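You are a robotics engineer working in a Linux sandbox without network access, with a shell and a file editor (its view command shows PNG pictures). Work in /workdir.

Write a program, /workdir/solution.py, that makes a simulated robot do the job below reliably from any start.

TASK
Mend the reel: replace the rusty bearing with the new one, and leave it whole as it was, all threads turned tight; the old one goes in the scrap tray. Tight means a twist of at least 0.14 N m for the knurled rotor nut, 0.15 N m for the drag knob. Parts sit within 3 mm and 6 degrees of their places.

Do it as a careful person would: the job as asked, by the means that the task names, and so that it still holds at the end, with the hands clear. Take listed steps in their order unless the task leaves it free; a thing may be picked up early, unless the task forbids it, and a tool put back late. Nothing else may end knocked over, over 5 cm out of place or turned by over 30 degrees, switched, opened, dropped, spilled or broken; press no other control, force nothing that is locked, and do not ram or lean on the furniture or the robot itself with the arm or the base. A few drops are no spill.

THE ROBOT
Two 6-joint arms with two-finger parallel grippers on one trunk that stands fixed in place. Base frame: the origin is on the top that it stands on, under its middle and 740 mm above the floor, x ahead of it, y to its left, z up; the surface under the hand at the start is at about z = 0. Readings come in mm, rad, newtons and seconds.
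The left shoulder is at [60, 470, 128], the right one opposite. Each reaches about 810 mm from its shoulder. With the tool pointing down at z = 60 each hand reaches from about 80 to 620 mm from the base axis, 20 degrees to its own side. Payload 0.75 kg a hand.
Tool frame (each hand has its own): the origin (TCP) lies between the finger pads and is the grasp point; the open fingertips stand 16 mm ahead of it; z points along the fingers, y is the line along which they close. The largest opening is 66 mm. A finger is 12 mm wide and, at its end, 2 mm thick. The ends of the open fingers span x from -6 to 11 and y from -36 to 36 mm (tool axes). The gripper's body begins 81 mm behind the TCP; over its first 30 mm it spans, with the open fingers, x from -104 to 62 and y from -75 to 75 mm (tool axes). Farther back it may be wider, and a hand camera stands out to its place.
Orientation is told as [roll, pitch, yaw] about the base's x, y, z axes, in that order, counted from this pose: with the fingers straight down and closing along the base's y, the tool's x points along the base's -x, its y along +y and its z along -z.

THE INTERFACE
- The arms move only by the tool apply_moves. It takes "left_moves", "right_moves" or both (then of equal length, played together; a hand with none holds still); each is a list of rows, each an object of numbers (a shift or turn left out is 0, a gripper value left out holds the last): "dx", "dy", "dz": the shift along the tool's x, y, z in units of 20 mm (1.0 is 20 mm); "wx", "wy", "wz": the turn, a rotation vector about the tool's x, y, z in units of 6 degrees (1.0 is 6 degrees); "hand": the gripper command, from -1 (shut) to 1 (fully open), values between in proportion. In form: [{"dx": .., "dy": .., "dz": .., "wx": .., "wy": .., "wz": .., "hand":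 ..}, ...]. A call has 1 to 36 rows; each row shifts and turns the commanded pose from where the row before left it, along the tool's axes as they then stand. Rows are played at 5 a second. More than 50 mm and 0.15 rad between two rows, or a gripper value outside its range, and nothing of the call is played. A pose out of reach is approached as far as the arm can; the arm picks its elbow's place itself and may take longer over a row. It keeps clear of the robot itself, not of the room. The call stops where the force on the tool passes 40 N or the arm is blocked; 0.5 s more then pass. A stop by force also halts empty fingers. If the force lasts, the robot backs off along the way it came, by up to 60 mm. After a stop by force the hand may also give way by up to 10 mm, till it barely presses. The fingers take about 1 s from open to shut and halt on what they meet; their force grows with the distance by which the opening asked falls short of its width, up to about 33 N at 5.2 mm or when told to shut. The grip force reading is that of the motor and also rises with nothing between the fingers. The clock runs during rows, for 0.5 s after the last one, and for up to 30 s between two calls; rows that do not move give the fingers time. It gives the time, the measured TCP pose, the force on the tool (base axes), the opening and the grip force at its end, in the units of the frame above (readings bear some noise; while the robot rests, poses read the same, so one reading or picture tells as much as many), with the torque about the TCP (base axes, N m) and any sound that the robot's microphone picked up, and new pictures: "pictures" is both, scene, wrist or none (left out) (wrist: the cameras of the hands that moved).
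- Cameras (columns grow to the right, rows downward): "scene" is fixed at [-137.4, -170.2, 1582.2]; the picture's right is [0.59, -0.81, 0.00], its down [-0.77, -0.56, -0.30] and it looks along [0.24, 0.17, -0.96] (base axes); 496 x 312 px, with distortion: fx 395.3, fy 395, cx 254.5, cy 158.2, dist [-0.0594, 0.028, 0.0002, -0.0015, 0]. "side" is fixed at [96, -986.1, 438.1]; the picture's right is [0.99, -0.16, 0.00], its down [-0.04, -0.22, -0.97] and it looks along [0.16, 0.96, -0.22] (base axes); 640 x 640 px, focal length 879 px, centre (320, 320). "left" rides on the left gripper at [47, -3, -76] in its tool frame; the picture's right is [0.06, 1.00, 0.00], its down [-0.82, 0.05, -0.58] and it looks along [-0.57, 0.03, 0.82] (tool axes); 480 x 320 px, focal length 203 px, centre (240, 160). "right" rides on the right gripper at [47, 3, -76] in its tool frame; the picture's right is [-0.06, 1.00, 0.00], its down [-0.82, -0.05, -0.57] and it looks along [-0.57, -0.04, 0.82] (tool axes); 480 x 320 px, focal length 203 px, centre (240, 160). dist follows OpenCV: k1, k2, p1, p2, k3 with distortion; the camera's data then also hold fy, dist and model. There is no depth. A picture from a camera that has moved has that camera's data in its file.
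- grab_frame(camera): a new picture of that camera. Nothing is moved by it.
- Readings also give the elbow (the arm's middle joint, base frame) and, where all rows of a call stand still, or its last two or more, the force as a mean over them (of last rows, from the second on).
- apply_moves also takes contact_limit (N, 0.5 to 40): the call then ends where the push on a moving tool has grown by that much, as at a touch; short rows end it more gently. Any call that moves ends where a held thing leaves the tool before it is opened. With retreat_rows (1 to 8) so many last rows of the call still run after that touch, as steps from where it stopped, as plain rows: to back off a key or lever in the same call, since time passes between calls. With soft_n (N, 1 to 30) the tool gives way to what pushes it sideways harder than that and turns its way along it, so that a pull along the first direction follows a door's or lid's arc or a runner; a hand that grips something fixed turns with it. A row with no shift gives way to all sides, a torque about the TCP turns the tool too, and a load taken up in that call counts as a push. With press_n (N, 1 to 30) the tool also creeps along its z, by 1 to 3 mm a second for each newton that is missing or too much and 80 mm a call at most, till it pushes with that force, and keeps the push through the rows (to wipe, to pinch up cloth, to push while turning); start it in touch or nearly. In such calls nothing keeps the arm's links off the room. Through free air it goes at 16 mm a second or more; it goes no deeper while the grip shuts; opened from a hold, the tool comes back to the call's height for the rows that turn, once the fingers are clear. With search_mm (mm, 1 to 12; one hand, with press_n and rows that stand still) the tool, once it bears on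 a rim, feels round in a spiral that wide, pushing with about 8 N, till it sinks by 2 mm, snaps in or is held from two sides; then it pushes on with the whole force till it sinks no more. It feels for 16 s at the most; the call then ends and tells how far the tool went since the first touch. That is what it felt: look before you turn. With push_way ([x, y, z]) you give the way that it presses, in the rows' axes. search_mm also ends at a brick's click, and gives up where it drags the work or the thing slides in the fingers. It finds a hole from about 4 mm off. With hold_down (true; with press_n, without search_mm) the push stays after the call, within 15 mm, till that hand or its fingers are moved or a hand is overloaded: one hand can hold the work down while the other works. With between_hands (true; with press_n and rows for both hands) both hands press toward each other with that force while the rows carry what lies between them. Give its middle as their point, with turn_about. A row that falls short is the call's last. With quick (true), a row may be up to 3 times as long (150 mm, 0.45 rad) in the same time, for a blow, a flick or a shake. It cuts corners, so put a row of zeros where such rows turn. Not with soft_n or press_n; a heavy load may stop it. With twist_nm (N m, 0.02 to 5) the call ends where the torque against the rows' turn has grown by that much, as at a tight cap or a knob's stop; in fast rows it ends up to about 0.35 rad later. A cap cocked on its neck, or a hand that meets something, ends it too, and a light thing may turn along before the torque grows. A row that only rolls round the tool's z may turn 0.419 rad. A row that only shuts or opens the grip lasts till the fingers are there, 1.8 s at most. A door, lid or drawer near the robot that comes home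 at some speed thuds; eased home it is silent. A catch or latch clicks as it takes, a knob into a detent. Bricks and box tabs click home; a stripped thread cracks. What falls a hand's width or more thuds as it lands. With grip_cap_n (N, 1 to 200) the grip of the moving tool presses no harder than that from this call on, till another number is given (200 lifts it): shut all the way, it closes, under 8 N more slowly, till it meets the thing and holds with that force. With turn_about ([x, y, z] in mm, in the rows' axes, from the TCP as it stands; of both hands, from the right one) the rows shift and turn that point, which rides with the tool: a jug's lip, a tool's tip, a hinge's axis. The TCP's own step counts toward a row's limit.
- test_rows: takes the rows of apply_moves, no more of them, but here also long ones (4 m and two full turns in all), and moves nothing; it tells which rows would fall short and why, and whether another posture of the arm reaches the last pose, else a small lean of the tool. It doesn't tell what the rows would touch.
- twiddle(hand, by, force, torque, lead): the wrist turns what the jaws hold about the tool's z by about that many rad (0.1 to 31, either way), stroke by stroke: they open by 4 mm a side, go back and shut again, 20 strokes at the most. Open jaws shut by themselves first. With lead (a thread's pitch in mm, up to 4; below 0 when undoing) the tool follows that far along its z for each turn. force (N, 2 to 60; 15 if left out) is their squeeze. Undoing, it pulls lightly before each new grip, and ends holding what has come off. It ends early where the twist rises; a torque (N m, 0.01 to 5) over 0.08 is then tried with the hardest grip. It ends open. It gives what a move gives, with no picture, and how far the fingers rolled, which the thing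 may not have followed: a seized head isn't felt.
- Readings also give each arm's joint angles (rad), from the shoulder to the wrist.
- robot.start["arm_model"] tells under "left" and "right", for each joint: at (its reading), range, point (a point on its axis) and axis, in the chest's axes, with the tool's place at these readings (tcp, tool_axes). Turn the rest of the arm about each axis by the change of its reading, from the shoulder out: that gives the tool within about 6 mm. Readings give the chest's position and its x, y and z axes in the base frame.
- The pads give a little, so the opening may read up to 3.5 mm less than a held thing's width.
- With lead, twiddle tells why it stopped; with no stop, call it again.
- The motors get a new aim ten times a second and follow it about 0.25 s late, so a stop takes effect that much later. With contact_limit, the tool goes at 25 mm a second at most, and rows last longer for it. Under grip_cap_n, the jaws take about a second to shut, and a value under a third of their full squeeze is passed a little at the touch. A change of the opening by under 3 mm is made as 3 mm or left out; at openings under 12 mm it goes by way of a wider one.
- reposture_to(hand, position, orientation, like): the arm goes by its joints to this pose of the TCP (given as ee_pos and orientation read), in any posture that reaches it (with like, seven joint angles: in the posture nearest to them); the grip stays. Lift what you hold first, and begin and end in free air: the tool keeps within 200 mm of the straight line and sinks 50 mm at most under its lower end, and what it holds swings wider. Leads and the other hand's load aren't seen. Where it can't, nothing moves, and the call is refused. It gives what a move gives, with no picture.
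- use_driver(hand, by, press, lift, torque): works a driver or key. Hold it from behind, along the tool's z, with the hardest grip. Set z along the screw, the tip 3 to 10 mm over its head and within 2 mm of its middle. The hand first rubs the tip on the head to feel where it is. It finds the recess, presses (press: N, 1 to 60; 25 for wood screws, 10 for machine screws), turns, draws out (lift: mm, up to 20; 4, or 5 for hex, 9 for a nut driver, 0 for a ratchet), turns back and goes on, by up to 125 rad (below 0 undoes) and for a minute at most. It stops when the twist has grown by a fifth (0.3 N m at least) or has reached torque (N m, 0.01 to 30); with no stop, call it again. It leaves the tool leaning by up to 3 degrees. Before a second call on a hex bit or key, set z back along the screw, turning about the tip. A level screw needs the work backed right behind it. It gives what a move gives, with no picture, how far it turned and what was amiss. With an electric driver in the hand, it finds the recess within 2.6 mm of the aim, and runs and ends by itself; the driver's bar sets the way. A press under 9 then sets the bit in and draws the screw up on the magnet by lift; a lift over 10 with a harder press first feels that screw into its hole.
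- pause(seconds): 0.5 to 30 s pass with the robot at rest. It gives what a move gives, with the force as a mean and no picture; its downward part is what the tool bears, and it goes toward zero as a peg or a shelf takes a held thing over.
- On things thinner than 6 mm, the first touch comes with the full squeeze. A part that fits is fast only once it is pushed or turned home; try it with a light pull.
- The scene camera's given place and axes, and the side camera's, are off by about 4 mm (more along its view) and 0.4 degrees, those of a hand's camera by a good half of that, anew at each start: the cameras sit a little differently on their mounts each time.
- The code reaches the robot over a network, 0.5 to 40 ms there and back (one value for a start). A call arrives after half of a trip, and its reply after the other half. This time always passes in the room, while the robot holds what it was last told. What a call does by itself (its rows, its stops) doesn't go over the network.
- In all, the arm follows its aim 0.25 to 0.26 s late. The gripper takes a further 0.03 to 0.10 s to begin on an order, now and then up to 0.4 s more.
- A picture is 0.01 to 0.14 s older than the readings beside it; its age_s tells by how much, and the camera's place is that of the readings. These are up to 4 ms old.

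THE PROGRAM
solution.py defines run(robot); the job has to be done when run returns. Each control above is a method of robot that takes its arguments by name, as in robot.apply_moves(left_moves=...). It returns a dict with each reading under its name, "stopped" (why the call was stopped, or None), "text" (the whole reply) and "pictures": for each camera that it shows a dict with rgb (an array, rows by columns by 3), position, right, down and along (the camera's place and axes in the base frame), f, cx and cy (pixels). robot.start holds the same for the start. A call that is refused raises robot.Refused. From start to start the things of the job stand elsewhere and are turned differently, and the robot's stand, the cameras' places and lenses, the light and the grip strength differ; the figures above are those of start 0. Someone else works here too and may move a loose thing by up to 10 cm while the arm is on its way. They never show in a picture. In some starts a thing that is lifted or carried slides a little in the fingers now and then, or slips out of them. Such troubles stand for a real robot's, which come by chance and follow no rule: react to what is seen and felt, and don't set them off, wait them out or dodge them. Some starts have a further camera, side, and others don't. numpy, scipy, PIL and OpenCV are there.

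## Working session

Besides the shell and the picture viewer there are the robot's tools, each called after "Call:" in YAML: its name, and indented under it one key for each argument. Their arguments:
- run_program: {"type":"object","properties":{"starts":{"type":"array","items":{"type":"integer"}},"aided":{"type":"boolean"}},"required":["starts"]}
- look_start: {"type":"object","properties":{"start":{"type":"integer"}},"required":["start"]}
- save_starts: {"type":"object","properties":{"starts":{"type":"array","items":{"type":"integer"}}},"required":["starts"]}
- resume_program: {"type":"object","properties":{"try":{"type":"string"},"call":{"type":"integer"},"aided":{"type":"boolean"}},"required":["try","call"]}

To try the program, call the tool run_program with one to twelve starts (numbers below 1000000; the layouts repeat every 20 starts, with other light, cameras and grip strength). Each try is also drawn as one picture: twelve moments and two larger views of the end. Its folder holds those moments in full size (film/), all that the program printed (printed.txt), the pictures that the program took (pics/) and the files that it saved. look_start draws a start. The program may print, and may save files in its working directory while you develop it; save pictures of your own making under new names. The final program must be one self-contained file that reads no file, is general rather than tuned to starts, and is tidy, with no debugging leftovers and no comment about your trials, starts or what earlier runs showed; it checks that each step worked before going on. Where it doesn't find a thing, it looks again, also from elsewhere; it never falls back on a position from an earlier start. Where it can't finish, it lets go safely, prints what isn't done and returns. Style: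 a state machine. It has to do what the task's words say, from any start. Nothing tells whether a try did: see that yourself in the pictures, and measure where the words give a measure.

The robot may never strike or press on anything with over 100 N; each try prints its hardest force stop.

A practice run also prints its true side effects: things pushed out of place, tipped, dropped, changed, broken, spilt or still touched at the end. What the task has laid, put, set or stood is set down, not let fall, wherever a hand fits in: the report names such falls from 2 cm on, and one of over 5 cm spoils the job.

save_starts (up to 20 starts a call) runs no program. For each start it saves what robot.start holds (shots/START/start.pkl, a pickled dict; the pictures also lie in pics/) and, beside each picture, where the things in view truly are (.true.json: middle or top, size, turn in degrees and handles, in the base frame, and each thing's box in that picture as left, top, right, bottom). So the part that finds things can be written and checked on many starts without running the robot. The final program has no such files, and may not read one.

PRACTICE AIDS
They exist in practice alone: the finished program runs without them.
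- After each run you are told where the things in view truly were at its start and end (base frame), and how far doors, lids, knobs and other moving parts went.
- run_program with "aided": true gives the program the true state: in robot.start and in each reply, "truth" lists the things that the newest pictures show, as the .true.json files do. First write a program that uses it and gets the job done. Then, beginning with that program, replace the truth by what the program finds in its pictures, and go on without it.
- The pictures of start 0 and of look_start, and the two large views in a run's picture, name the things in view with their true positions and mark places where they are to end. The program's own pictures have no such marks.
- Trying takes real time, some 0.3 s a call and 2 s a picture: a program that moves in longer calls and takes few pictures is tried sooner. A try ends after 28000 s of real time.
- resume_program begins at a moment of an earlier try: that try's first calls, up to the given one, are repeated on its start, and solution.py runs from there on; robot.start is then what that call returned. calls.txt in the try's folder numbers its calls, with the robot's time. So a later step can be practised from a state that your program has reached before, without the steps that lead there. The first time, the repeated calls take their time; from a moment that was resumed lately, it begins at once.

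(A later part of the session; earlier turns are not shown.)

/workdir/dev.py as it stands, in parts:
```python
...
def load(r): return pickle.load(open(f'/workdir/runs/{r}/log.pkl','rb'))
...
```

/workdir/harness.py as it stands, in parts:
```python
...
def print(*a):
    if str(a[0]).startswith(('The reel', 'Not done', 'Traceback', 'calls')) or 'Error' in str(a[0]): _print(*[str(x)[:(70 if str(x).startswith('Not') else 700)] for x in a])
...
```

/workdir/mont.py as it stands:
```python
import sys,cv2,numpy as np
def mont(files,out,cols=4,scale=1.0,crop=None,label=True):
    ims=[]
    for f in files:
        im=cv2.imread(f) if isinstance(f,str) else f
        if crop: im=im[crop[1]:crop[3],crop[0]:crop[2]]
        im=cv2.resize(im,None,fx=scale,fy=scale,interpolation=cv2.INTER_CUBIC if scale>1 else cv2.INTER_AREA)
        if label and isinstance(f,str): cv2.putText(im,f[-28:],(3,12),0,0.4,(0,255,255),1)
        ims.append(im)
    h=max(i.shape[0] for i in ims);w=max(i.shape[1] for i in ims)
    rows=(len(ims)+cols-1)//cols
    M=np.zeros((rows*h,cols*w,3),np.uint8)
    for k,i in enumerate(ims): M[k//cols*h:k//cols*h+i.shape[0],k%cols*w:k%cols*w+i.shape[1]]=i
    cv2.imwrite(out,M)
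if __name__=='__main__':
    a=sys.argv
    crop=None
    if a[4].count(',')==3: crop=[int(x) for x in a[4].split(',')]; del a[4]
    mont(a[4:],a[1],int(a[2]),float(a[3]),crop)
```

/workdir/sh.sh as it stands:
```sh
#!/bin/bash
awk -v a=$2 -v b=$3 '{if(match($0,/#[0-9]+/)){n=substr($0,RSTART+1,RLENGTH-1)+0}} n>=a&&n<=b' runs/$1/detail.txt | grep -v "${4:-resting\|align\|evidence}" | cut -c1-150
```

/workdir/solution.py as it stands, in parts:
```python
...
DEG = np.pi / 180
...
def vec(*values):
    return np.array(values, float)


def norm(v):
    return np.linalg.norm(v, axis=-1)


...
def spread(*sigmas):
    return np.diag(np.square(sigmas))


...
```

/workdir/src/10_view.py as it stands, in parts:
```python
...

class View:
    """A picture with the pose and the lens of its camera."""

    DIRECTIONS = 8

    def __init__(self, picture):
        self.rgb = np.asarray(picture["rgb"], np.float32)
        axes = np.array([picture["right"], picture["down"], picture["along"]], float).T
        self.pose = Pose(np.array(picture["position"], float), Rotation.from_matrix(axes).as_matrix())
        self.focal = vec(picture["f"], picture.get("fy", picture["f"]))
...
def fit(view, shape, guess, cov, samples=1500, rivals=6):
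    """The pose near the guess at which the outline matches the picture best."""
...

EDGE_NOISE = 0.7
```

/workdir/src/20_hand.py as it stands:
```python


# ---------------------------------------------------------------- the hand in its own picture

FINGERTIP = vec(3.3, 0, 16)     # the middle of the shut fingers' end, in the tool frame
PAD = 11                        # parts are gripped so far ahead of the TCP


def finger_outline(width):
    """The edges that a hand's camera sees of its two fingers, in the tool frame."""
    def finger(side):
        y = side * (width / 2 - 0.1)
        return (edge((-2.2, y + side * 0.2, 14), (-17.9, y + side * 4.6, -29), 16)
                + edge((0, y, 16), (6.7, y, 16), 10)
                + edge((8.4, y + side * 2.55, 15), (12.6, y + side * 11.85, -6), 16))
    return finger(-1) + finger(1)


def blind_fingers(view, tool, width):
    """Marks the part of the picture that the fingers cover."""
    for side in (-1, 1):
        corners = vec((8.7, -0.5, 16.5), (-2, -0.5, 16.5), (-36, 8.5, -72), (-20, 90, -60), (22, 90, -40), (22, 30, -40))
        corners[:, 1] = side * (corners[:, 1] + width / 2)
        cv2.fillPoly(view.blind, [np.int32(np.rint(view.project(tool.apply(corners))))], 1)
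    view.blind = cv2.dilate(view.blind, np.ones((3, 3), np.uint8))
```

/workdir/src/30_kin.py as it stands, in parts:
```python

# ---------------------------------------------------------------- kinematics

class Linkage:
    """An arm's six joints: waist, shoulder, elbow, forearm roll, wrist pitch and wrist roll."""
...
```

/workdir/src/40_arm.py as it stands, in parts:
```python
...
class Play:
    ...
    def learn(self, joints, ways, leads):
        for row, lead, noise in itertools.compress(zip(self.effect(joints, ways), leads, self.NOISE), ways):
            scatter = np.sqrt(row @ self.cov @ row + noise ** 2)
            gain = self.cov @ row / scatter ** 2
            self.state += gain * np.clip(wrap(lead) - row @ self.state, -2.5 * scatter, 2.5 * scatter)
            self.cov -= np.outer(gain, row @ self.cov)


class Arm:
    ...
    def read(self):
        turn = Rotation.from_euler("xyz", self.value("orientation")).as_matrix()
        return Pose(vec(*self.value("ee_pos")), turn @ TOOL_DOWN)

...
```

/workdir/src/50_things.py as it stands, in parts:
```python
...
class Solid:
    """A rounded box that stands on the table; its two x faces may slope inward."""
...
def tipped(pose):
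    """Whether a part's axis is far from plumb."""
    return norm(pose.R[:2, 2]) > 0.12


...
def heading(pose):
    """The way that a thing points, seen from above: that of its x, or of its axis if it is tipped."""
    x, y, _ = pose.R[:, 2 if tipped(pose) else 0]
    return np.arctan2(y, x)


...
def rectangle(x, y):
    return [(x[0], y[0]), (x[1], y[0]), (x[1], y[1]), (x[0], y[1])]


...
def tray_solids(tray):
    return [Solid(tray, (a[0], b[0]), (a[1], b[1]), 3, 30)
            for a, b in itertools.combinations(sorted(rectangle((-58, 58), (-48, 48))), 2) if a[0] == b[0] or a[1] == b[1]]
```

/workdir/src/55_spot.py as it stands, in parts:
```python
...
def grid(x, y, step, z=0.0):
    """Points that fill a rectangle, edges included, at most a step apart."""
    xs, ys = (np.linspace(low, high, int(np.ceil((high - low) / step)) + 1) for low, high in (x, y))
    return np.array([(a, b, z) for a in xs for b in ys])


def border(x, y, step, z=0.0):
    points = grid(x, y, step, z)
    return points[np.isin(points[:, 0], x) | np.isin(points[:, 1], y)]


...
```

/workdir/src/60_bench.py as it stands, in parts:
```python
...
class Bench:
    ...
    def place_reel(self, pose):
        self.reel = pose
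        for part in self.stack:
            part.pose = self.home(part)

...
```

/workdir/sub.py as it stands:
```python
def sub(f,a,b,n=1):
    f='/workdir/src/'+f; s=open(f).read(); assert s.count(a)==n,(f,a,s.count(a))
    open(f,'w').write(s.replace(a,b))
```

```bash
cd /workdir; awk 'length>120 {print FILENAME": "FNR": "$0}' src/*.py; python - <<'E'
from dev import *
S=set()
for d in sorted(glob.glob('runs/0[23][0-9]_*/log.pk')):
    n,name,k,r=pickle.load(open(d,'rb'))
    S.add(tuple(np.round(np.r_[[Linkage(r['arm_model'][s],r['chest position']).shoulder for s in ('left','right')]].ravel(),0)))
print(S)
E
```

```text
src/20_hand.py: 22:         corners = vec((8.7, -0.5, 16.5), (-2, -0.5, 16.5), (-36, 8.5, -72), (-20, 90, -60), (22, 90, -40), (22, 30, -40))
src/40_arm.py: 234:             calibration.learn(self.read, view, fit(view, lambda eye: finger_outline(self.width), self.tool, doubt, 500, 3))
src/50_things.py: 198:         arms = list(itertools.product((-50, 50), (-8, 8), (46, 59))) + list(itertools.product((-42, 42), (-8, 8), (20,)))
src/50_things.py: 301:             for a, b in itertools.combinations(sorted(rectangle((-58, 58), (-48, 48))), 2) if a[0] == b[0] or a[1] == b[1]]
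src/55_spot.py: 89:                               (grid((-15, 15), (-15, 15), 10, 195), {"dark": 0.2, "grey": 0.2, "blue": 0.2, "green": -0.2}),
src/60_bench.py: 10:     return np.vstack([fingers] + [grid(x, y, 13, -h) for x, y, h in boxes] + [border(x, y, 20, -h - 35) for x, y, h in boxes])
src/60_bench.py: 181:             yaws = heading(pose) + (np.arange(0, 360, 180 if part.keyed or tipped(pose) else 15) + 90 * part.by_faces) * DEG
src/70_job.py: 146:             merits = (np.interp(gaps, (-1000, 9, 14), (-1000, 9, 10)) - 2 * askew - 0.3 * turn - by_faces * (3 + abs(lean))
src/70_job.py: 333:         print("Not done: " + "; ".join(undone) if undone else "The reel is mended and the rusty bearing is in the tray.")
src/70_job.py: 344:         bench.place_reel(fit(scene, bench.reel_outline, bench.reel, spread(6, 6, 0.01, 1e-4, 1e-4, 4 * DEG), 500, 4).pose)
src/70_job.py: 439:             return [(arm, lean, across + 90 * DEG * part.by_faces)] + [(arm, each, across[:1]) for each in self.LEANS[-2:]]
{(np.float64(60.0), np.float64(470.0), np.float64(128.0), np.float64(60.0), np.float64(-470.0), np.float64(128.0))}
```

```bash
cd /workdir; python - <<'E'
from sub import sub
sub('20_hand.py','''        corners = vec((8.7, -0.5, 16.5), (-2, -0.5, 16.5), (-36, 8.5, -72), (-20, 90, -60), (22, 90, -40), (22, 30, -40))
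''','''        corners = vec((8.7, -0.5, 16.5), (-2, -0.5, 16.5), (-36, 8.5, -72),
                      (-20, 90, -60), (22, 90, -40), (22, 30, -40))
''')
sub('40_arm.py','''            calibration.learn(self.read, view, fit(view, lambda eye: finger_outline(self.width), self.tool, doubt, 500, 3))
''','''            found = fit(view, lambda eye: finger_outline(self.width), self.tool, doubt, 500, 3)
            calibration.learn(self.read, view, found)
''')
sub('50_things.py','''        arms = list(itertools.product((-50, 50), (-8, 8), (46, 59))) + list(itertools.product((-42, 42), (-8, 8), (20,)))
''','''        arms = [(side * x, y, z) for side in (-1, 1) for y in (-8, 8) for x, z in ((42, 20), (50, 46), (50, 59))]
''')
sub('50_things.py','''    return [Solid(tray, (a[0], b[0]), (a[1], b[1]), 3, 30)
            for a, b in itertools.combinations(sorted(rectangle((-58, 58), (-48, 48))), 2) if a[0] == b[0] or a[1] == b[1]]''','''    return ([Solid(tray, (x, x), (-48, 48), 3, 30) for x in (-58, 58)]
            + [Solid(tray, (-58, 58), (y, y), 3, 30) for y in (-48, 48)])''')
sub('55_spot.py','''(grid((-15, 15), (-15, 15), 10, 195), {"dark"''','''(grid((-15, 15), (-15, 15), 10, 195),
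                               {"dark"''')
sub('60_bench.py','''    return np.vstack([fingers] + [grid(x, y, 13, -h) for x, y, h in boxes] + [border(x, y, 20, -h - 35) for x, y, h in boxes])
''','''    body = [points for x, y, h in boxes for points in (grid(x, y, 13, -h), border(x, y, 20, -h - 35))]
    return np.vstack([fingers, *body])
''')
sub('60_bench.py','''            yaws = heading(pose) + (np.arange(0, 360, 180 if part.keyed or tipped(pose) else 15) + 90 * part.by_faces) * DEG
''','''            step = 180 if part.keyed or tipped(pose) else 15
            yaws = heading(pose) + (np.arange(0, 360, step) + 90 * part.by_faces) * DEG
''')
sub('70_job.py','''            merits = (np.interp(gaps, (-1000, 9, 14), (-1000, 9, 10)) - 2 * askew - 0.3 * turn - by_faces * (3 + abs(lean))
                      - 3 * ((arm is not taker) | (askew > 6 * DEG)) - 0.3 * (arm is not taker)
                      - 2 * sum(norm((stations - tried) * [1, 1, 1, 30, 60]) < 20 for tried in self.tried))
''','''            regrasp = (arm is not taker) | (askew > 6 * DEG)
            failures = sum(norm((stations - tried) * [1, 1, 1, 30, 60]) < 20 for tried in self.tried)
            merits = (np.interp(gaps, (-1000, 9, 14), (-1000, 9, 10)) - 2 * askew - 0.3 * turn - 3 * regrasp
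                      - by_faces * (3 + abs(lean)) - 0.3 * (arm is not taker) - 2 * failures)
''')
sub('70_job.py','''"The reel is mended and the rusty bearing is in the tray.")''','''"The reel is mended; the rusty bearing is in the tray.")''')
sub('70_job.py','''        bench.place_reel(fit(scene, bench.reel_outline, bench.reel, spread(6, 6, 0.01, 1e-4, 1e-4, 4 * DEG), 500, 4).pose)
''','''        doubt = spread(6, 6, 0.01, 1e-4, 1e-4, 4 * DEG)
        bench.place_reel(fit(scene, bench.reel_outline, bench.reel, doubt, 500, 4).pose)
''')
sub('70_job.py','''            return [(arm, lean, across + 90 * DEG * part.by_faces)] + [(arm, each, across[:1]) for each in self.LEANS[-2:]]
''','''            return [(arm, lean, across + 90 * DEG * part.by_faces),
                    *((arm, each, across[:1]) for each in self.LEANS[-2:])]
''')
sub('10_view.py','''

EDGE_NOISE = 0.7
''','')
sub('10_view.py','''class View:
''','''EDGE_NOISE = 0.7    # pixels


class View:
''')
sub('30_kin.py','''# ---------------------------------------------------------------- kinematics''','''# ---------------------------------------------------------------- an arm's kinematics and their errors''')
E
awk 'length>120 {print FILENAME": "FNR": "length}' src/*.py; tail -c 300 src/10_view.py; python build.py; python - <<'E'
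import ast,re,collections
s=open('/workdir/solution.py').read(); t=ast.parse(s)
names=collections.Counter(re.findall(r'\w+',s))
for n in ast.walk(t):
    if isinstance(n,(ast.FunctionDef,ast.ClassDef)) and names[n.name]<2: print('unused',n.name)
    if isinstance(n,ast.Name) and isinstance(n.ctx,ast.Store) and names[n.id]<2: print('unused var',n.id)
    if isinstance(n,ast.Attribute) and isinstance(n.ctx,ast.Store) and names[n.attr]<2: print('unused attr',n.attr)
for f in ast.walk(t):
    if isinstance(f,ast.FunctionDef):
        st={n.id for n in ast.walk(f) if isinstance(n,ast.Name) and isinstance(n.ctx,ast.Store)}|{a.arg for a in f.args.args}; ld={n.id for n in ast.walk(f) if isinstance(n,ast.Name) and isinstance(n.ctx,ast.Load)}
        if st-ld-{'_','self'}: print(f.name,st-ld-{'_','self'})
print(re.findall(r'\n\n\n\n+',s), [i for i,l in enumerate(s.split('\n')) if l!=l.rstrip()])
E
python build.py harness.py && timeout 500 python -u smoke.py | tail -5
```

```text
    for _ in range(rivals):
        best = score.argmax()
        if score[best] == -np.inf:
            break
        fits.append(refine(view, shape, guess, cov, guess.moved(twists[best])))
        score[norm(pixels - pixels[best]).mean(1) < 2] = -np.inf
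    return max(fits, key=lambda f: f.merit)
2104 lines
unused __matmul__
unused __add__
unused __getitem__
rests {'propped'}
[] []
2197 lines
smoke ok
```

Call:
run_program:
  starts: [72,73,74,75,76,77,78,79,80,81,82,83]

```text
start 72: the program ran to its end; ended at 1063 s after 805 calls; force stops 0; side effects: none; picture: runs/034_start72/film.png
truly, at the start (base frame, mm): new bearing middle [296.0, -81.0, 8.0], turned -92.0 degrees; reel rotor middle [250.0, 134.0, 120.0], turned -90.0 degrees; loaded spool middle [250.0, 150.0, 149.0], turned -90.0 degrees; drag pack middle [250.0, 150.0, 178.0], turned -90.0 degrees; drag knob middle [250.0, 150.0, 198.0], turned -90.0 degrees; scrap tray inside top [215.0, -202.0, 4.0], turned 48.0 degrees; scrap tray middle [215.0, -202.0, 15.0], turned 48.0 degrees
truly, at the end (base frame, mm): new bearing middle [250.0, 150.0, 103.0], turned -94.0 degrees; reel rotor middle [250.0, 134.0, 120.0], turned -89.0 degrees; loaded spool middle [249.0, 150.0, 149.0], turned -90.0 degrees; drag pack middle [250.0, 150.0, 178.0], turned -90.0 degrees; drag knob middle [250.0, 150.0, 198.0], turned 58.0 degrees; rusty bearing middle [212.0, -204.0, 12.0], turned -85.0 degrees; scrap tray inside top [215.0, -202.0, 4.0], turned 48.0 degrees; leaflet middle [478.0, 514.0, 133.0], turned -75.0 degrees; scrap tray middle [215.0, -202.0, 15.0], turned 48.0 degrees
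The reel is mended; the rusty bearing is in the tray.
calls 805 t 1062.7

start 73: the program ran to its end; ended at 1039 s after 791 calls; force stops 0; side effects: none; picture: runs/034_start73/film.png
truly, at the start (base frame, mm): new bearing middle [290.0, -113.0, 8.0], turned -60.0 degrees; reel rotor middle [300.0, 34.0, 120.0], turned -90.0 degrees; loaded spool middle [300.0, 50.0, 149.0], turned -90.0 degrees; drag pack middle [300.0, 50.0, 178.0], turned -90.0 degrees; drag knob middle [300.0, 50.0, 198.0], turned -90.0 degrees; scrap tray inside top [160.0, -13.0, 4.0], turned 48.0 degrees; leaflet middle [523.0, 418.0, 133.0], turned -102.0 degrees
truly, at the end (base frame, mm): new bearing middle [300.0, 50.0, 103.0], turned -108.0 degrees; reel rotor middle [301.0, 34.0, 120.0], turned -88.0 degrees; loaded spool middle [300.0, 50.0, 149.0], turned -89.0 degrees; drag pack middle [300.0, 50.0, 178.0], turned -91.0 degrees; drag knob middle [300.0, 50.0, 198.0], turned 54.0 degrees; rusty bearing middle [159.0, -15.0, 12.0], turned -87.0 degrees; scrap tray inside top [160.0, -13.0, 4.0], turned 48.0 degrees; leaflet middle [523.0, 418.0, 133.0], turned -102.0 degrees
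The reel is mended; the rusty bearing is in the tray.
calls 791 t 1039.4

start 74: the program ran to its end; ended at 1033 s after 772 calls; force stops 0; side effects: none; picture: runs/034_start74/film.png
truly, at the start (base frame, mm): new bearing middle [320.0, 48.0, 8.0], turned 175.0 degrees; reel rotor middle [250.0, 134.0, 120.0], turned -90.0 degrees; loaded spool middle [250.0, 150.0, 149.0], turned -90.0 degrees; drag pack middle [250.0, 150.0, 178.0], turned -90.0 degrees; drag knob middle [250.0, 150.0, 198.0], turned -90.0 degrees; scrap tray inside top [192.0, -126.0, 4.0], turned 70.0 degrees; leaflet middle [506.0, 398.0, 133.0], turned -82.0 degrees
truly, at the end (base frame, mm): new bearing middle [250.0, 150.0, 103.0], turned 173.0 degrees; reel rotor middle [251.0, 134.0, 120.0], turned -89.0 degrees; loaded spool middle [250.0, 150.0, 149.0], turned -95.0 degrees; drag pack middle [250.0, 150.0, 178.0], turned -89.0 degrees; drag knob middle [250.0, 150.0, 198.0], turned 60.0 degrees; rusty bearing middle [191.0, -126.0, 12.0], turned -110.0 degrees; scrap tray inside top [192.0, -126.0, 4.0], turned 70.0 degrees; leaflet middle [506.0, 398.0, 133.0], turned -82.0 degrees
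The reel is mended; the rusty bearing is in the tray.
calls 772 t 1032.9

start 75: the program ran to its end; ended at 1110 s after 835 calls; force stops 0; side effects: none; picture: runs/034_start75/film.png
truly, at the start (base frame, mm): new bearing middle [149.0, -161.0, 8.0], turned 110.0 degrees; reel rotor middle [200.0, 34.0, 120.0], turned -90.0 degrees; loaded spool middle [200.0, 50.0, 149.0], turned -90.0 degrees; drag pack middle [200.0, 50.0, 178.0], turned -90.0 degrees; drag knob middle [200.0, 50.0, 198.0], turned -90.0 degrees; scrap tray inside top [262.0, -155.0, 4.0], turned -106.0 degrees; scrap tray middle [262.0, -155.0, 15.0], turned -106.0 degrees; leaflet middle [461.0, 274.0, 133.0], turned -98.0 degrees
truly, at the end (base frame, mm): new bearing middle [200.0, 49.0, 103.0], turned 35.0 degrees; reel rotor middle [200.0, 34.0, 120.0], turned -89.0 degrees; loaded spool middle [201.0, 50.0, 149.0], turned -90.0 degrees; drag pack middle [200.0, 49.0, 178.0], turned -88.0 degrees; drag knob middle [200.0, 50.0, 198.0], turned 66.0 degrees; rusty bearing middle [265.0, -154.0, 12.0], turned -91.0 degrees; scrap tray inside top [262.0, -155.0, 4.0], turned -106.0 degrees; leaflet middle [461.0, 274.0, 133.0], turned -98.0 degrees
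The reel is mended; the rusty bearing is in the tray.
calls 835 t 1110.4

start 76: the program ran to its end; ended at 1092 s after 835 calls; force stops 0; side effects: none; picture: runs/034_start76/film.png
truly, at the start (base frame, mm): new bearing middle [196.0, 23.0, 8.0], turned 100.0 degrees; reel rotor middle [250.0, 34.0, 120.0], turned -90.0 degrees; loaded spool middle [250.0, 50.0, 149.0], turned -90.0 degrees; drag pack middle [250.0, 50.0, 178.0], turned -90.0 degrees; drag knob middle [250.0, 50.0, 198.0], turned -90.0 degrees; scrap tray inside top [333.0, -106.0, 4.0], turned 37.0 degrees; leaflet middle [508.0, 271.0, 133.0], turned -73.0 degrees; scrap tray middle [333.0, -106.0, 15.0], turned 37.0 degrees
truly, at the end (base frame, mm): new bearing middle [250.0, 49.0, 103.0], turned -149.0 degrees; reel rotor middle [250.0, 34.0, 120.0], turned -89.0 degrees; loaded spool middle [250.0, 50.0, 149.0], turned -90.0 degrees; drag pack middle [250.0, 50.0, 178.0], turned -90.0 degrees; drag knob middle [250.0, 50.0, 198.0], turned 69.0 degrees; rusty bearing middle [333.0, -105.0, 12.0], turned -79.0 degrees; scrap tray inside top [333.0, -105.0, 4.0], turned 37.0 degrees; leaflet middle [508.0, 271.0, 133.0], turned -73.0 degrees
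The reel is mended; the rusty bearing is in the tray.
calls 835 t 1092.0

start 77: the program ran to its end; ended at 1061 s after 799 calls; force stops 0; side effects: none; picture: runs/034_start77/film.png
truly, at the start (base frame, mm): new bearing middle [314.0, -1.0, 8.0], turned -157.0 degrees; reel rotor middle [200.0, 84.0, 120.0], turned -90.0 degrees; loaded spool middle [200.0, 100.0, 149.0], turned -90.0 degrees; drag pack middle [200.0, 100.0, 178.0], turned -90.0 degrees; drag knob middle [200.0, 100.0, 198.0], turned -90.0 degrees; scrap tray inside top [214.0, -112.0, 4.0], turned 43.0 degrees; leaflet middle [341.0, 388.0, 133.0], turned -86.0 degrees
truly, at the end (base frame, mm): new bearing middle [200.0, 100.0, 103.0], turned 148.0 degrees; reel rotor middle [201.0, 84.0, 120.0], turned -88.0 degrees; loaded spool middle [200.0, 101.0, 149.0], turned -91.0 degrees; drag pack middle [200.0, 99.0, 178.0], turned -87.0 degrees; drag knob middle [200.0, 100.0, 198.0], turned 84.0 degrees; rusty bearing middle [211.0, -114.0, 12.0], turned -93.0 degrees; scrap tray inside top [214.0, -112.0, 4.0], turned 43.0 degrees; leaflet middle [341.0, 388.0, 133.0], turned -86.0 degrees
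The reel is mended; the rusty bearing is in the tray.
calls 799 t 1061.4

start 78: the program ran to its end; ended at 1078 s after 810 calls; force stops 0; side effects: none; picture: runs/034_start78/film.png
truly, at the start (base frame, mm): new bearing middle [112.0, -101.0, 8.0], turned 161.0 degrees; reel rotor middle [200.0, 134.0, 120.0], turned -90.0 degrees; loaded spool middle [200.0, 150.0, 149.0], turned -90.0 degrees; drag pack middle [200.0, 150.0, 178.0], turned -90.0 degrees; drag knob middle [200.0, 150.0, 198.0], turned -90.0 degrees; scrap tray inside top [289.0, -225.0, 4.0], turned -81.0 degrees; scrap tray middle [289.0, -225.0, 15.0], turned -81.0 degrees
truly, at the end (base frame, mm): new bearing middle [200.0, 149.0, 103.0], turned 120.0 degrees; reel rotor middle [200.0, 134.0, 120.0], turned -89.0 degrees; loaded spool middle [200.0, 151.0, 149.0], turned -88.0 degrees; drag pack middle [200.0, 149.0, 178.0], turned -89.0 degrees; drag knob middle [200.0, 150.0, 198.0], turned 68.0 degrees; rusty bearing middle [291.0, -225.0, 12.0], turned -117.0 degrees; scrap tray inside top [289.0, -225.0, 4.0], turned -81.0 degrees; leaflet middle [367.0, 513.0, 133.0], turned -94.0 degrees; scrap tray middle [289.0, -225.0, 15.0], turned -81.0 degrees
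The reel is mended; the rusty bearing is in the tray.
calls 810 t 1077.7

start 79: the program ran to its end; ended at 1044 s after 762 calls; force stops 0; side effects: none; picture: runs/034_start79/film.png
truly, at the start (base frame, mm): new bearing middle [313.0, 233.0, 8.0], turned -160.0 degrees; reel rotor middle [250.0, 134.0, 120.0], turned -90.0 degrees; loaded spool middle [250.0, 150.0, 149.0], turned -90.0 degrees; drag pack middle [250.0, 150.0, 178.0], turned -90.0 degrees; drag knob middle [250.0, 150.0, 198.0], turned -90.0 degrees; scrap tray inside top [289.0, -118.0, 4.0], turned -163.0 degrees; leaflet middle [487.0, 546.0, 133.0], turned -108.0 degrees
truly, at the end (base frame, mm): new bearing middle [250.0, 150.0, 103.0], turned 113.0 degrees; reel rotor middle [251.0, 134.0, 120.0], turned -88.0 degrees; loaded spool middle [250.0, 150.0, 149.0], turned -89.0 degrees; drag pack middle [250.0, 150.0, 178.0], turned -88.0 degrees; drag knob middle [250.0, 150.0, 198.0], turned 63.0 degrees; rusty bearing middle [288.0, -118.0, 12.0], turned -71.0 degrees; scrap tray inside top [289.0, -118.0, 4.0], turned -163.0 degrees; leaflet middle [487.0, 546.0, 133.0], turned -108.0 degrees
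The reel is mended; the rusty bearing is in the tray.
calls 762 t 1044.3

start 80: the program ran to its end; ended at 1063 s after 826 calls; force stops 0; side effects: none; picture: runs/034_start80/film.png
truly, at the start (base frame, mm): new bearing middle [173.0, -117.0, 8.0], turned -44.0 degrees; reel rotor middle [300.0, 84.0, 120.0], turned -90.0 degrees; loaded spool middle [300.0, 100.0, 149.0], turned -90.0 degrees; drag pack middle [300.0, 100.0, 178.0], turned -90.0 degrees; drag knob middle [300.0, 100.0, 198.0], turned -90.0 degrees; scrap tray inside top [369.0, -74.0, 4.0], turned 19.0 degrees; scrap tray middle [369.0, -74.0, 15.0], turned 19.0 degrees
truly, at the end (base frame, mm): new bearing middle [300.0, 100.0, 103.0], turned -67.0 degrees; reel rotor middle [301.0, 84.0, 120.0], turned -88.0 degrees; loaded spool middle [300.0, 99.0, 149.0], turned -90.0 degrees; drag pack middle [300.0, 99.0, 178.0], turned -90.0 degrees; drag knob middle [300.0, 100.0, 198.0], turned 56.0 degrees; rusty bearing middle [370.0, -72.0, 12.0], turned -70.0 degrees; scrap tray inside top [369.0, -73.0, 4.0], turned 19.0 degrees; leaflet middle [543.0, 396.0, 133.0], turned -79.0 degrees
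The reel is mended; the rusty bearing is in the tray.
calls 826 t 1062.8

start 81: the program ran to its end; ended at 1084 s after 822 calls; force stops 0; side effects: none; picture: runs/034_start81/film.png
truly, at the start (base frame, mm): new bearing middle [157.0, -1.0, 8.0], turned 50.0 degrees; reel rotor middle [200.0, 84.0, 120.0], turned -90.0 degrees; loaded spool middle [200.0, 100.0, 149.0], turned -90.0 degrees; drag pack middle [200.0, 100.0, 178.0], turned -90.0 degrees; drag knob middle [200.0, 100.0, 198.0], turned -90.0 degrees; scrap tray inside top [270.0, -110.0, 4.0], turned -69.0 degrees; leaflet middle [369.0, 416.0, 133.0], turned -74.0 degrees
truly, at the end (base frame, mm): new bearing middle [200.0, 100.0, 103.0], turned 49.0 degrees; reel rotor middle [201.0, 84.0, 120.0], turned -88.0 degrees; loaded spool middle [200.0, 100.0, 149.0], turned -89.0 degrees; drag pack middle [200.0, 100.0, 178.0], turned -100.0 degrees; drag knob middle [200.0, 100.0, 198.0], turned 82.0 degrees; rusty bearing middle [273.0, -110.0, 12.0], turned -145.0 degrees; scrap tray inside top [270.0, -110.0, 4.0], turned -69.0 degrees; leaflet middle [369.0, 416.0, 133.0], turned -74.0 degrees
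The reel is mended; the rusty bearing is in the tray.
calls 822 t 1084.4

start 82: the program ran to its end; ended at 999 s after 740 calls; force stops 0; side effects: none; picture: runs/034_start82/film.png
truly, at the start (base frame, mm): new bearing middle [269.0, -193.0, 8.0], turned -108.0 degrees; reel rotor middle [250.0, 134.0, 120.0], turned -90.0 degrees; loaded spool middle [250.0, 150.0, 149.0], turned -90.0 degrees; drag pack middle [250.0, 150.0, 178.0], turned -90.0 degrees; drag knob middle [250.0, 150.0, 198.0], turned -90.0 degrees; scrap tray inside top [139.0, 27.0, 4.0], turned -152.0 degrees; leaflet middle [468.0, 448.0, 133.0], turned -77.0 degrees; scrap tray middle [139.0, 27.0, 15.0], turned -152.0 degrees
truly, at the end (base frame, mm): new bearing middle [250.0, 150.0, 103.0], turned -163.0 degrees; reel rotor middle [250.0, 134.0, 120.0], turned -90.0 degrees; loaded spool middle [250.0, 151.0, 149.0], turned -91.0 degrees; drag pack middle [251.0, 150.0, 178.0], turned -91.0 degrees; drag knob middle [250.0, 150.0, 198.0], turned 58.0 degrees; rusty bearing middle [138.0, 26.0, 12.0], turned -121.0 degrees; scrap tray inside top [139.0, 27.0, 4.0], turned -152.0 degrees; leaflet middle [468.0, 448.0, 133.0], turned -77.0 degrees
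The reel is mended; the rusty bearing is in the tray.
calls 740 t 999.4

start 83: the program ran to its end; ended at 1224 s after 913 calls; force stops 1, the hardest at 42 N; side effects: none; picture: runs/034_start83/film.png
truly, at the start (base frame, mm): new bearing middle [92.0, -132.0, 8.0], turned -61.0 degrees; reel rotor middle [200.0, 84.0, 120.0], turned -90.0 degrees; loaded spool middle [200.0, 100.0, 149.0], turned -90.0 degrees; drag pack middle [200.0, 100.0, 178.0], turned -90.0 degrees; drag knob middle [200.0, 100.0, 198.0], turned -90.0 degrees; scrap tray inside top [222.0, -184.0, 4.0], turned -90.0 degrees; scrap tray middle [222.0, -184.0, 15.0], turned -90.0 degrees; leaflet middle [464.0, 304.0, 133.0], turned -85.0 degrees
truly, at the end (base frame, mm): new bearing middle [200.0, 100.0, 103.0], turned -101.0 degrees; reel rotor middle [201.0, 84.0, 120.0], turned -88.0 degrees; loaded spool middle [200.0, 99.0, 149.0], turned -90.0 degrees; drag pack middle [201.0, 100.0, 178.0], turned -104.0 degrees; drag knob middle [200.0, 100.0, 198.0], turned 64.0 degrees; rusty bearing middle [224.0, -184.0, 12.0], turned -90.0 degrees; scrap tray inside top [222.0, -184.0, 4.0], turned -90.0 degrees; leaflet middle [464.0, 304.0, 133.0], turned -85.0 degrees; scrap tray middle [222.0, -184.0, 15.0], turned -90.0 degrees
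The reel is mended; the rusty bearing is in the tray.
calls 913 t 1224.5
```

```bash
cd /workdir; python sm.py 034
```

```text
== 034_start72 382:miss(bear) 383:search+ 386:inspec 389:pick_u(bear) 406:slide_ 455:pick_u(roto) 473:slide_ 520:pick_u(nut) 802:withdr
== 034_start73 788:withdr
== 034_start74 374:miss(bear) 375:search 375:inspec 378:pick_u(bear) 397:slide_ 442:pick_u(roto) 457:slide_ 506:pick_u(nut) 769:withdr
== 034_start75 832:withdr
== 034_start76 351:miss(bear) 352:search++ 358:inspec 361:pick_u(bear) 377:scrap 392:pick_u(bear) 406:put_do 420:pick_u(bear) 832:withdr
== 034_start77 
   !#81 the drag knob is not made out in the fingers  85:put_do 99:reach_(pack) 112:lift_o 119:put_do 133:reach_(spoo) 150:lift_o 796:withdr
== 034_start78 807:withdr
== 034_start79 759:withdr
== 034_start80 823:withdr
== 034_start81 389:miss(bear) 390:search 390:inspec 393:pick_u(bear) 408:slide_ 457:pick_u(roto) 477:slide_ 530:pick_u(nut) 819:withdr
== 034_start82 737:withdr
== 034_start83 
   !#113 the left arm was stopped in row 1 (left hand): the held thing left the tool 116:miss(pack) 117:search 117:inspec 120:reach_(spoo) 132:lift_o 145:put_do 159:reach_(nut) 210:lift_o 
   !#538 the left arm was stopped in row 6 (left hand): the held thing left the tool 541:miss(nut) 542:search 542:inspec 545:pick_u(nut) 545:drag_o 556:miss(nut) 557:search 557:inspec 560:pick_u(nut) 576:put_do 
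   !#585 the left arm was stopped in row 1 (left hand): the force on the tool passed its limit at 42 N  587:put_do 600:miss(nut) 601:search 601:inspec 604:pick_u(nut) 621:put_do 635:pick_u(nut) 649:slide_ 747:pick_u(spoo) 910:withdr
```

```bash
cd /workdir && ls && ls runs | tail -20 && wc -l src/*.py
```

```text
a1.py
a2.py
a3.py
a4.py
a5.py
a6.py
build.py
c1.py
c2.py
c3.py
c4.py
c5.py
c6.py
c7.py
d1.py
d2.py
d3.py
d4.py
dev.py
dump.py
exp
f1.py
f2.py
f3.py
g2.py
g3.py
g4.py
g5.py
g6.py
g7.py
g8.py
g9.py
harness.py
k1.py
k2.py
kin.py
lg.py
m1.py
m2.py
mo.py
mont.py
n1.py
n2.py
n3.py
n4.py
n5.py
old
pics
q1.py
q2.py
q3.py
r1.py
r2.py
r3.py
r4.py
r5.py
runs
s1.py
sh.sh
sheet.py
shots
sl.py
sm.py
smoke.py
solution.py
src
start0
sub.py
t0.py
t1.py
tr.py
v
vis.py
y1.py
y10.py
y2.py
y3.py
y4.py
y5.py
y6.py
y7.py
y8.py
y9.py
032_start40
032_start45
032_start48
032_start53
033_start40
033_start49
033_start50
033_start53
034_start72
034_start73
034_start74
034_start75
034_start76
034_start77
034_start78
034_start79
034_start80
034_start81
034_start82
034_start83
   86 src/00_head.py
  248 src/10_view.py
   26 src/20_hand.py
   53 src/30_kin.py
   65 src/35_cal.py
  238 src/40_arm.py
  301 src/50_things.py
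  158 src/55_spot.py
  229 src/60_bench.py
  699 src/70_job.py
 2103 total
```

```bash
cd /workdir && ./sh.sh 034_start83 555 605 2>&1 | head -120
```

```text
#556 t=747 miss rotor nut
#557 t=748 search rotor nut
#557 t=748 inspect rotor nut
#560 t=757 pick_up rotor nut
  grasp left [82.3 95.1 25.2] [-64.5  33. ] gap 5.7
  #563 sight rotor nut sup 0.86 n 101 [-0.3 -0.3 -1.2] [ 0.3 -0.6  0.6] at [67.4 84.  10.3] tilt 80
  #565 sight rotor nut sup 0.86 n 96 [0.  0.2 0.5] [ 0.1 -1.7  2.9] at [67.4 84.2 10.8] tilt 79
  #573 creep False | st [-115.     0.5   25.3] [-60.8  32.9] F [ 0.2 -0.2  1.2] Tz 0.06 w 51.9 0.1
  #576 check_hold rotor nut sup 0.45 n 35 [ 1.3 -1.7  0.6] [ 1.   0.6 -0.1] held [  3.7 -17.8  14.5] 35.4
  #576 check_hold rotor nut sup 0.56 n 46 [ 1.7 -1.5  2.1] [-28.3 -15.4  -0.1] held [  2.9 -17.3  13.1] 2.4
#576 t=776 deliver rotor nut
#576 t=776 put_down rotor nut
  spot [ 85.2 266.7   0. ]
  #578 check_hold rotor nut sup 0.59 n 47 [ 0.2  0.1 -1. ] [-3.3 -0.   0. ] held [  3.  -17.1  14.2] -0.9
  #578 check_hold rotor nut sup 0.73 n 61 [ 0.4 -1.1  0.6] [-28.6  -3.3  -0. ] held [  1.7 -17.   12.5] -26.5
  #585 STOP stopped in row 1 (left hand): the force on the tool passed its limit at 42 N (the readings 
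  #585 TROUBLE the left arm was stopped in row 1 (left hand): the force on the tool passed its limit at 42 N (the readings are from after the stop); t
#585 t=787 recover rotor nut
#587 t=790 put_down rotor nut
  spot [212.1 330.2   0. ]
  #589 check_hold rotor nut sup 0.73 n 55 [ 0.7 -0.3 -1.1] [ 0.7  0.7 -0. ] held [  0.9 -16.8  13.6] -25.5
  #597 creep True foot [ 15.8 234.9   9.8] | st [ 27.8 246.7  23.4] [-42.6   0.2] F [-8.3  7.4 32.4] Tz 0.06 w 35.7 33.1
#600 t=805 miss rotor nut
#601 t=806 search rotor nut
#601 t=806 inspect rotor nut
#604 t=811 pick_up rotor nut
  grasp left [235.6 358.   19.1] [ 46.1 -40. ] gap 17.3
```

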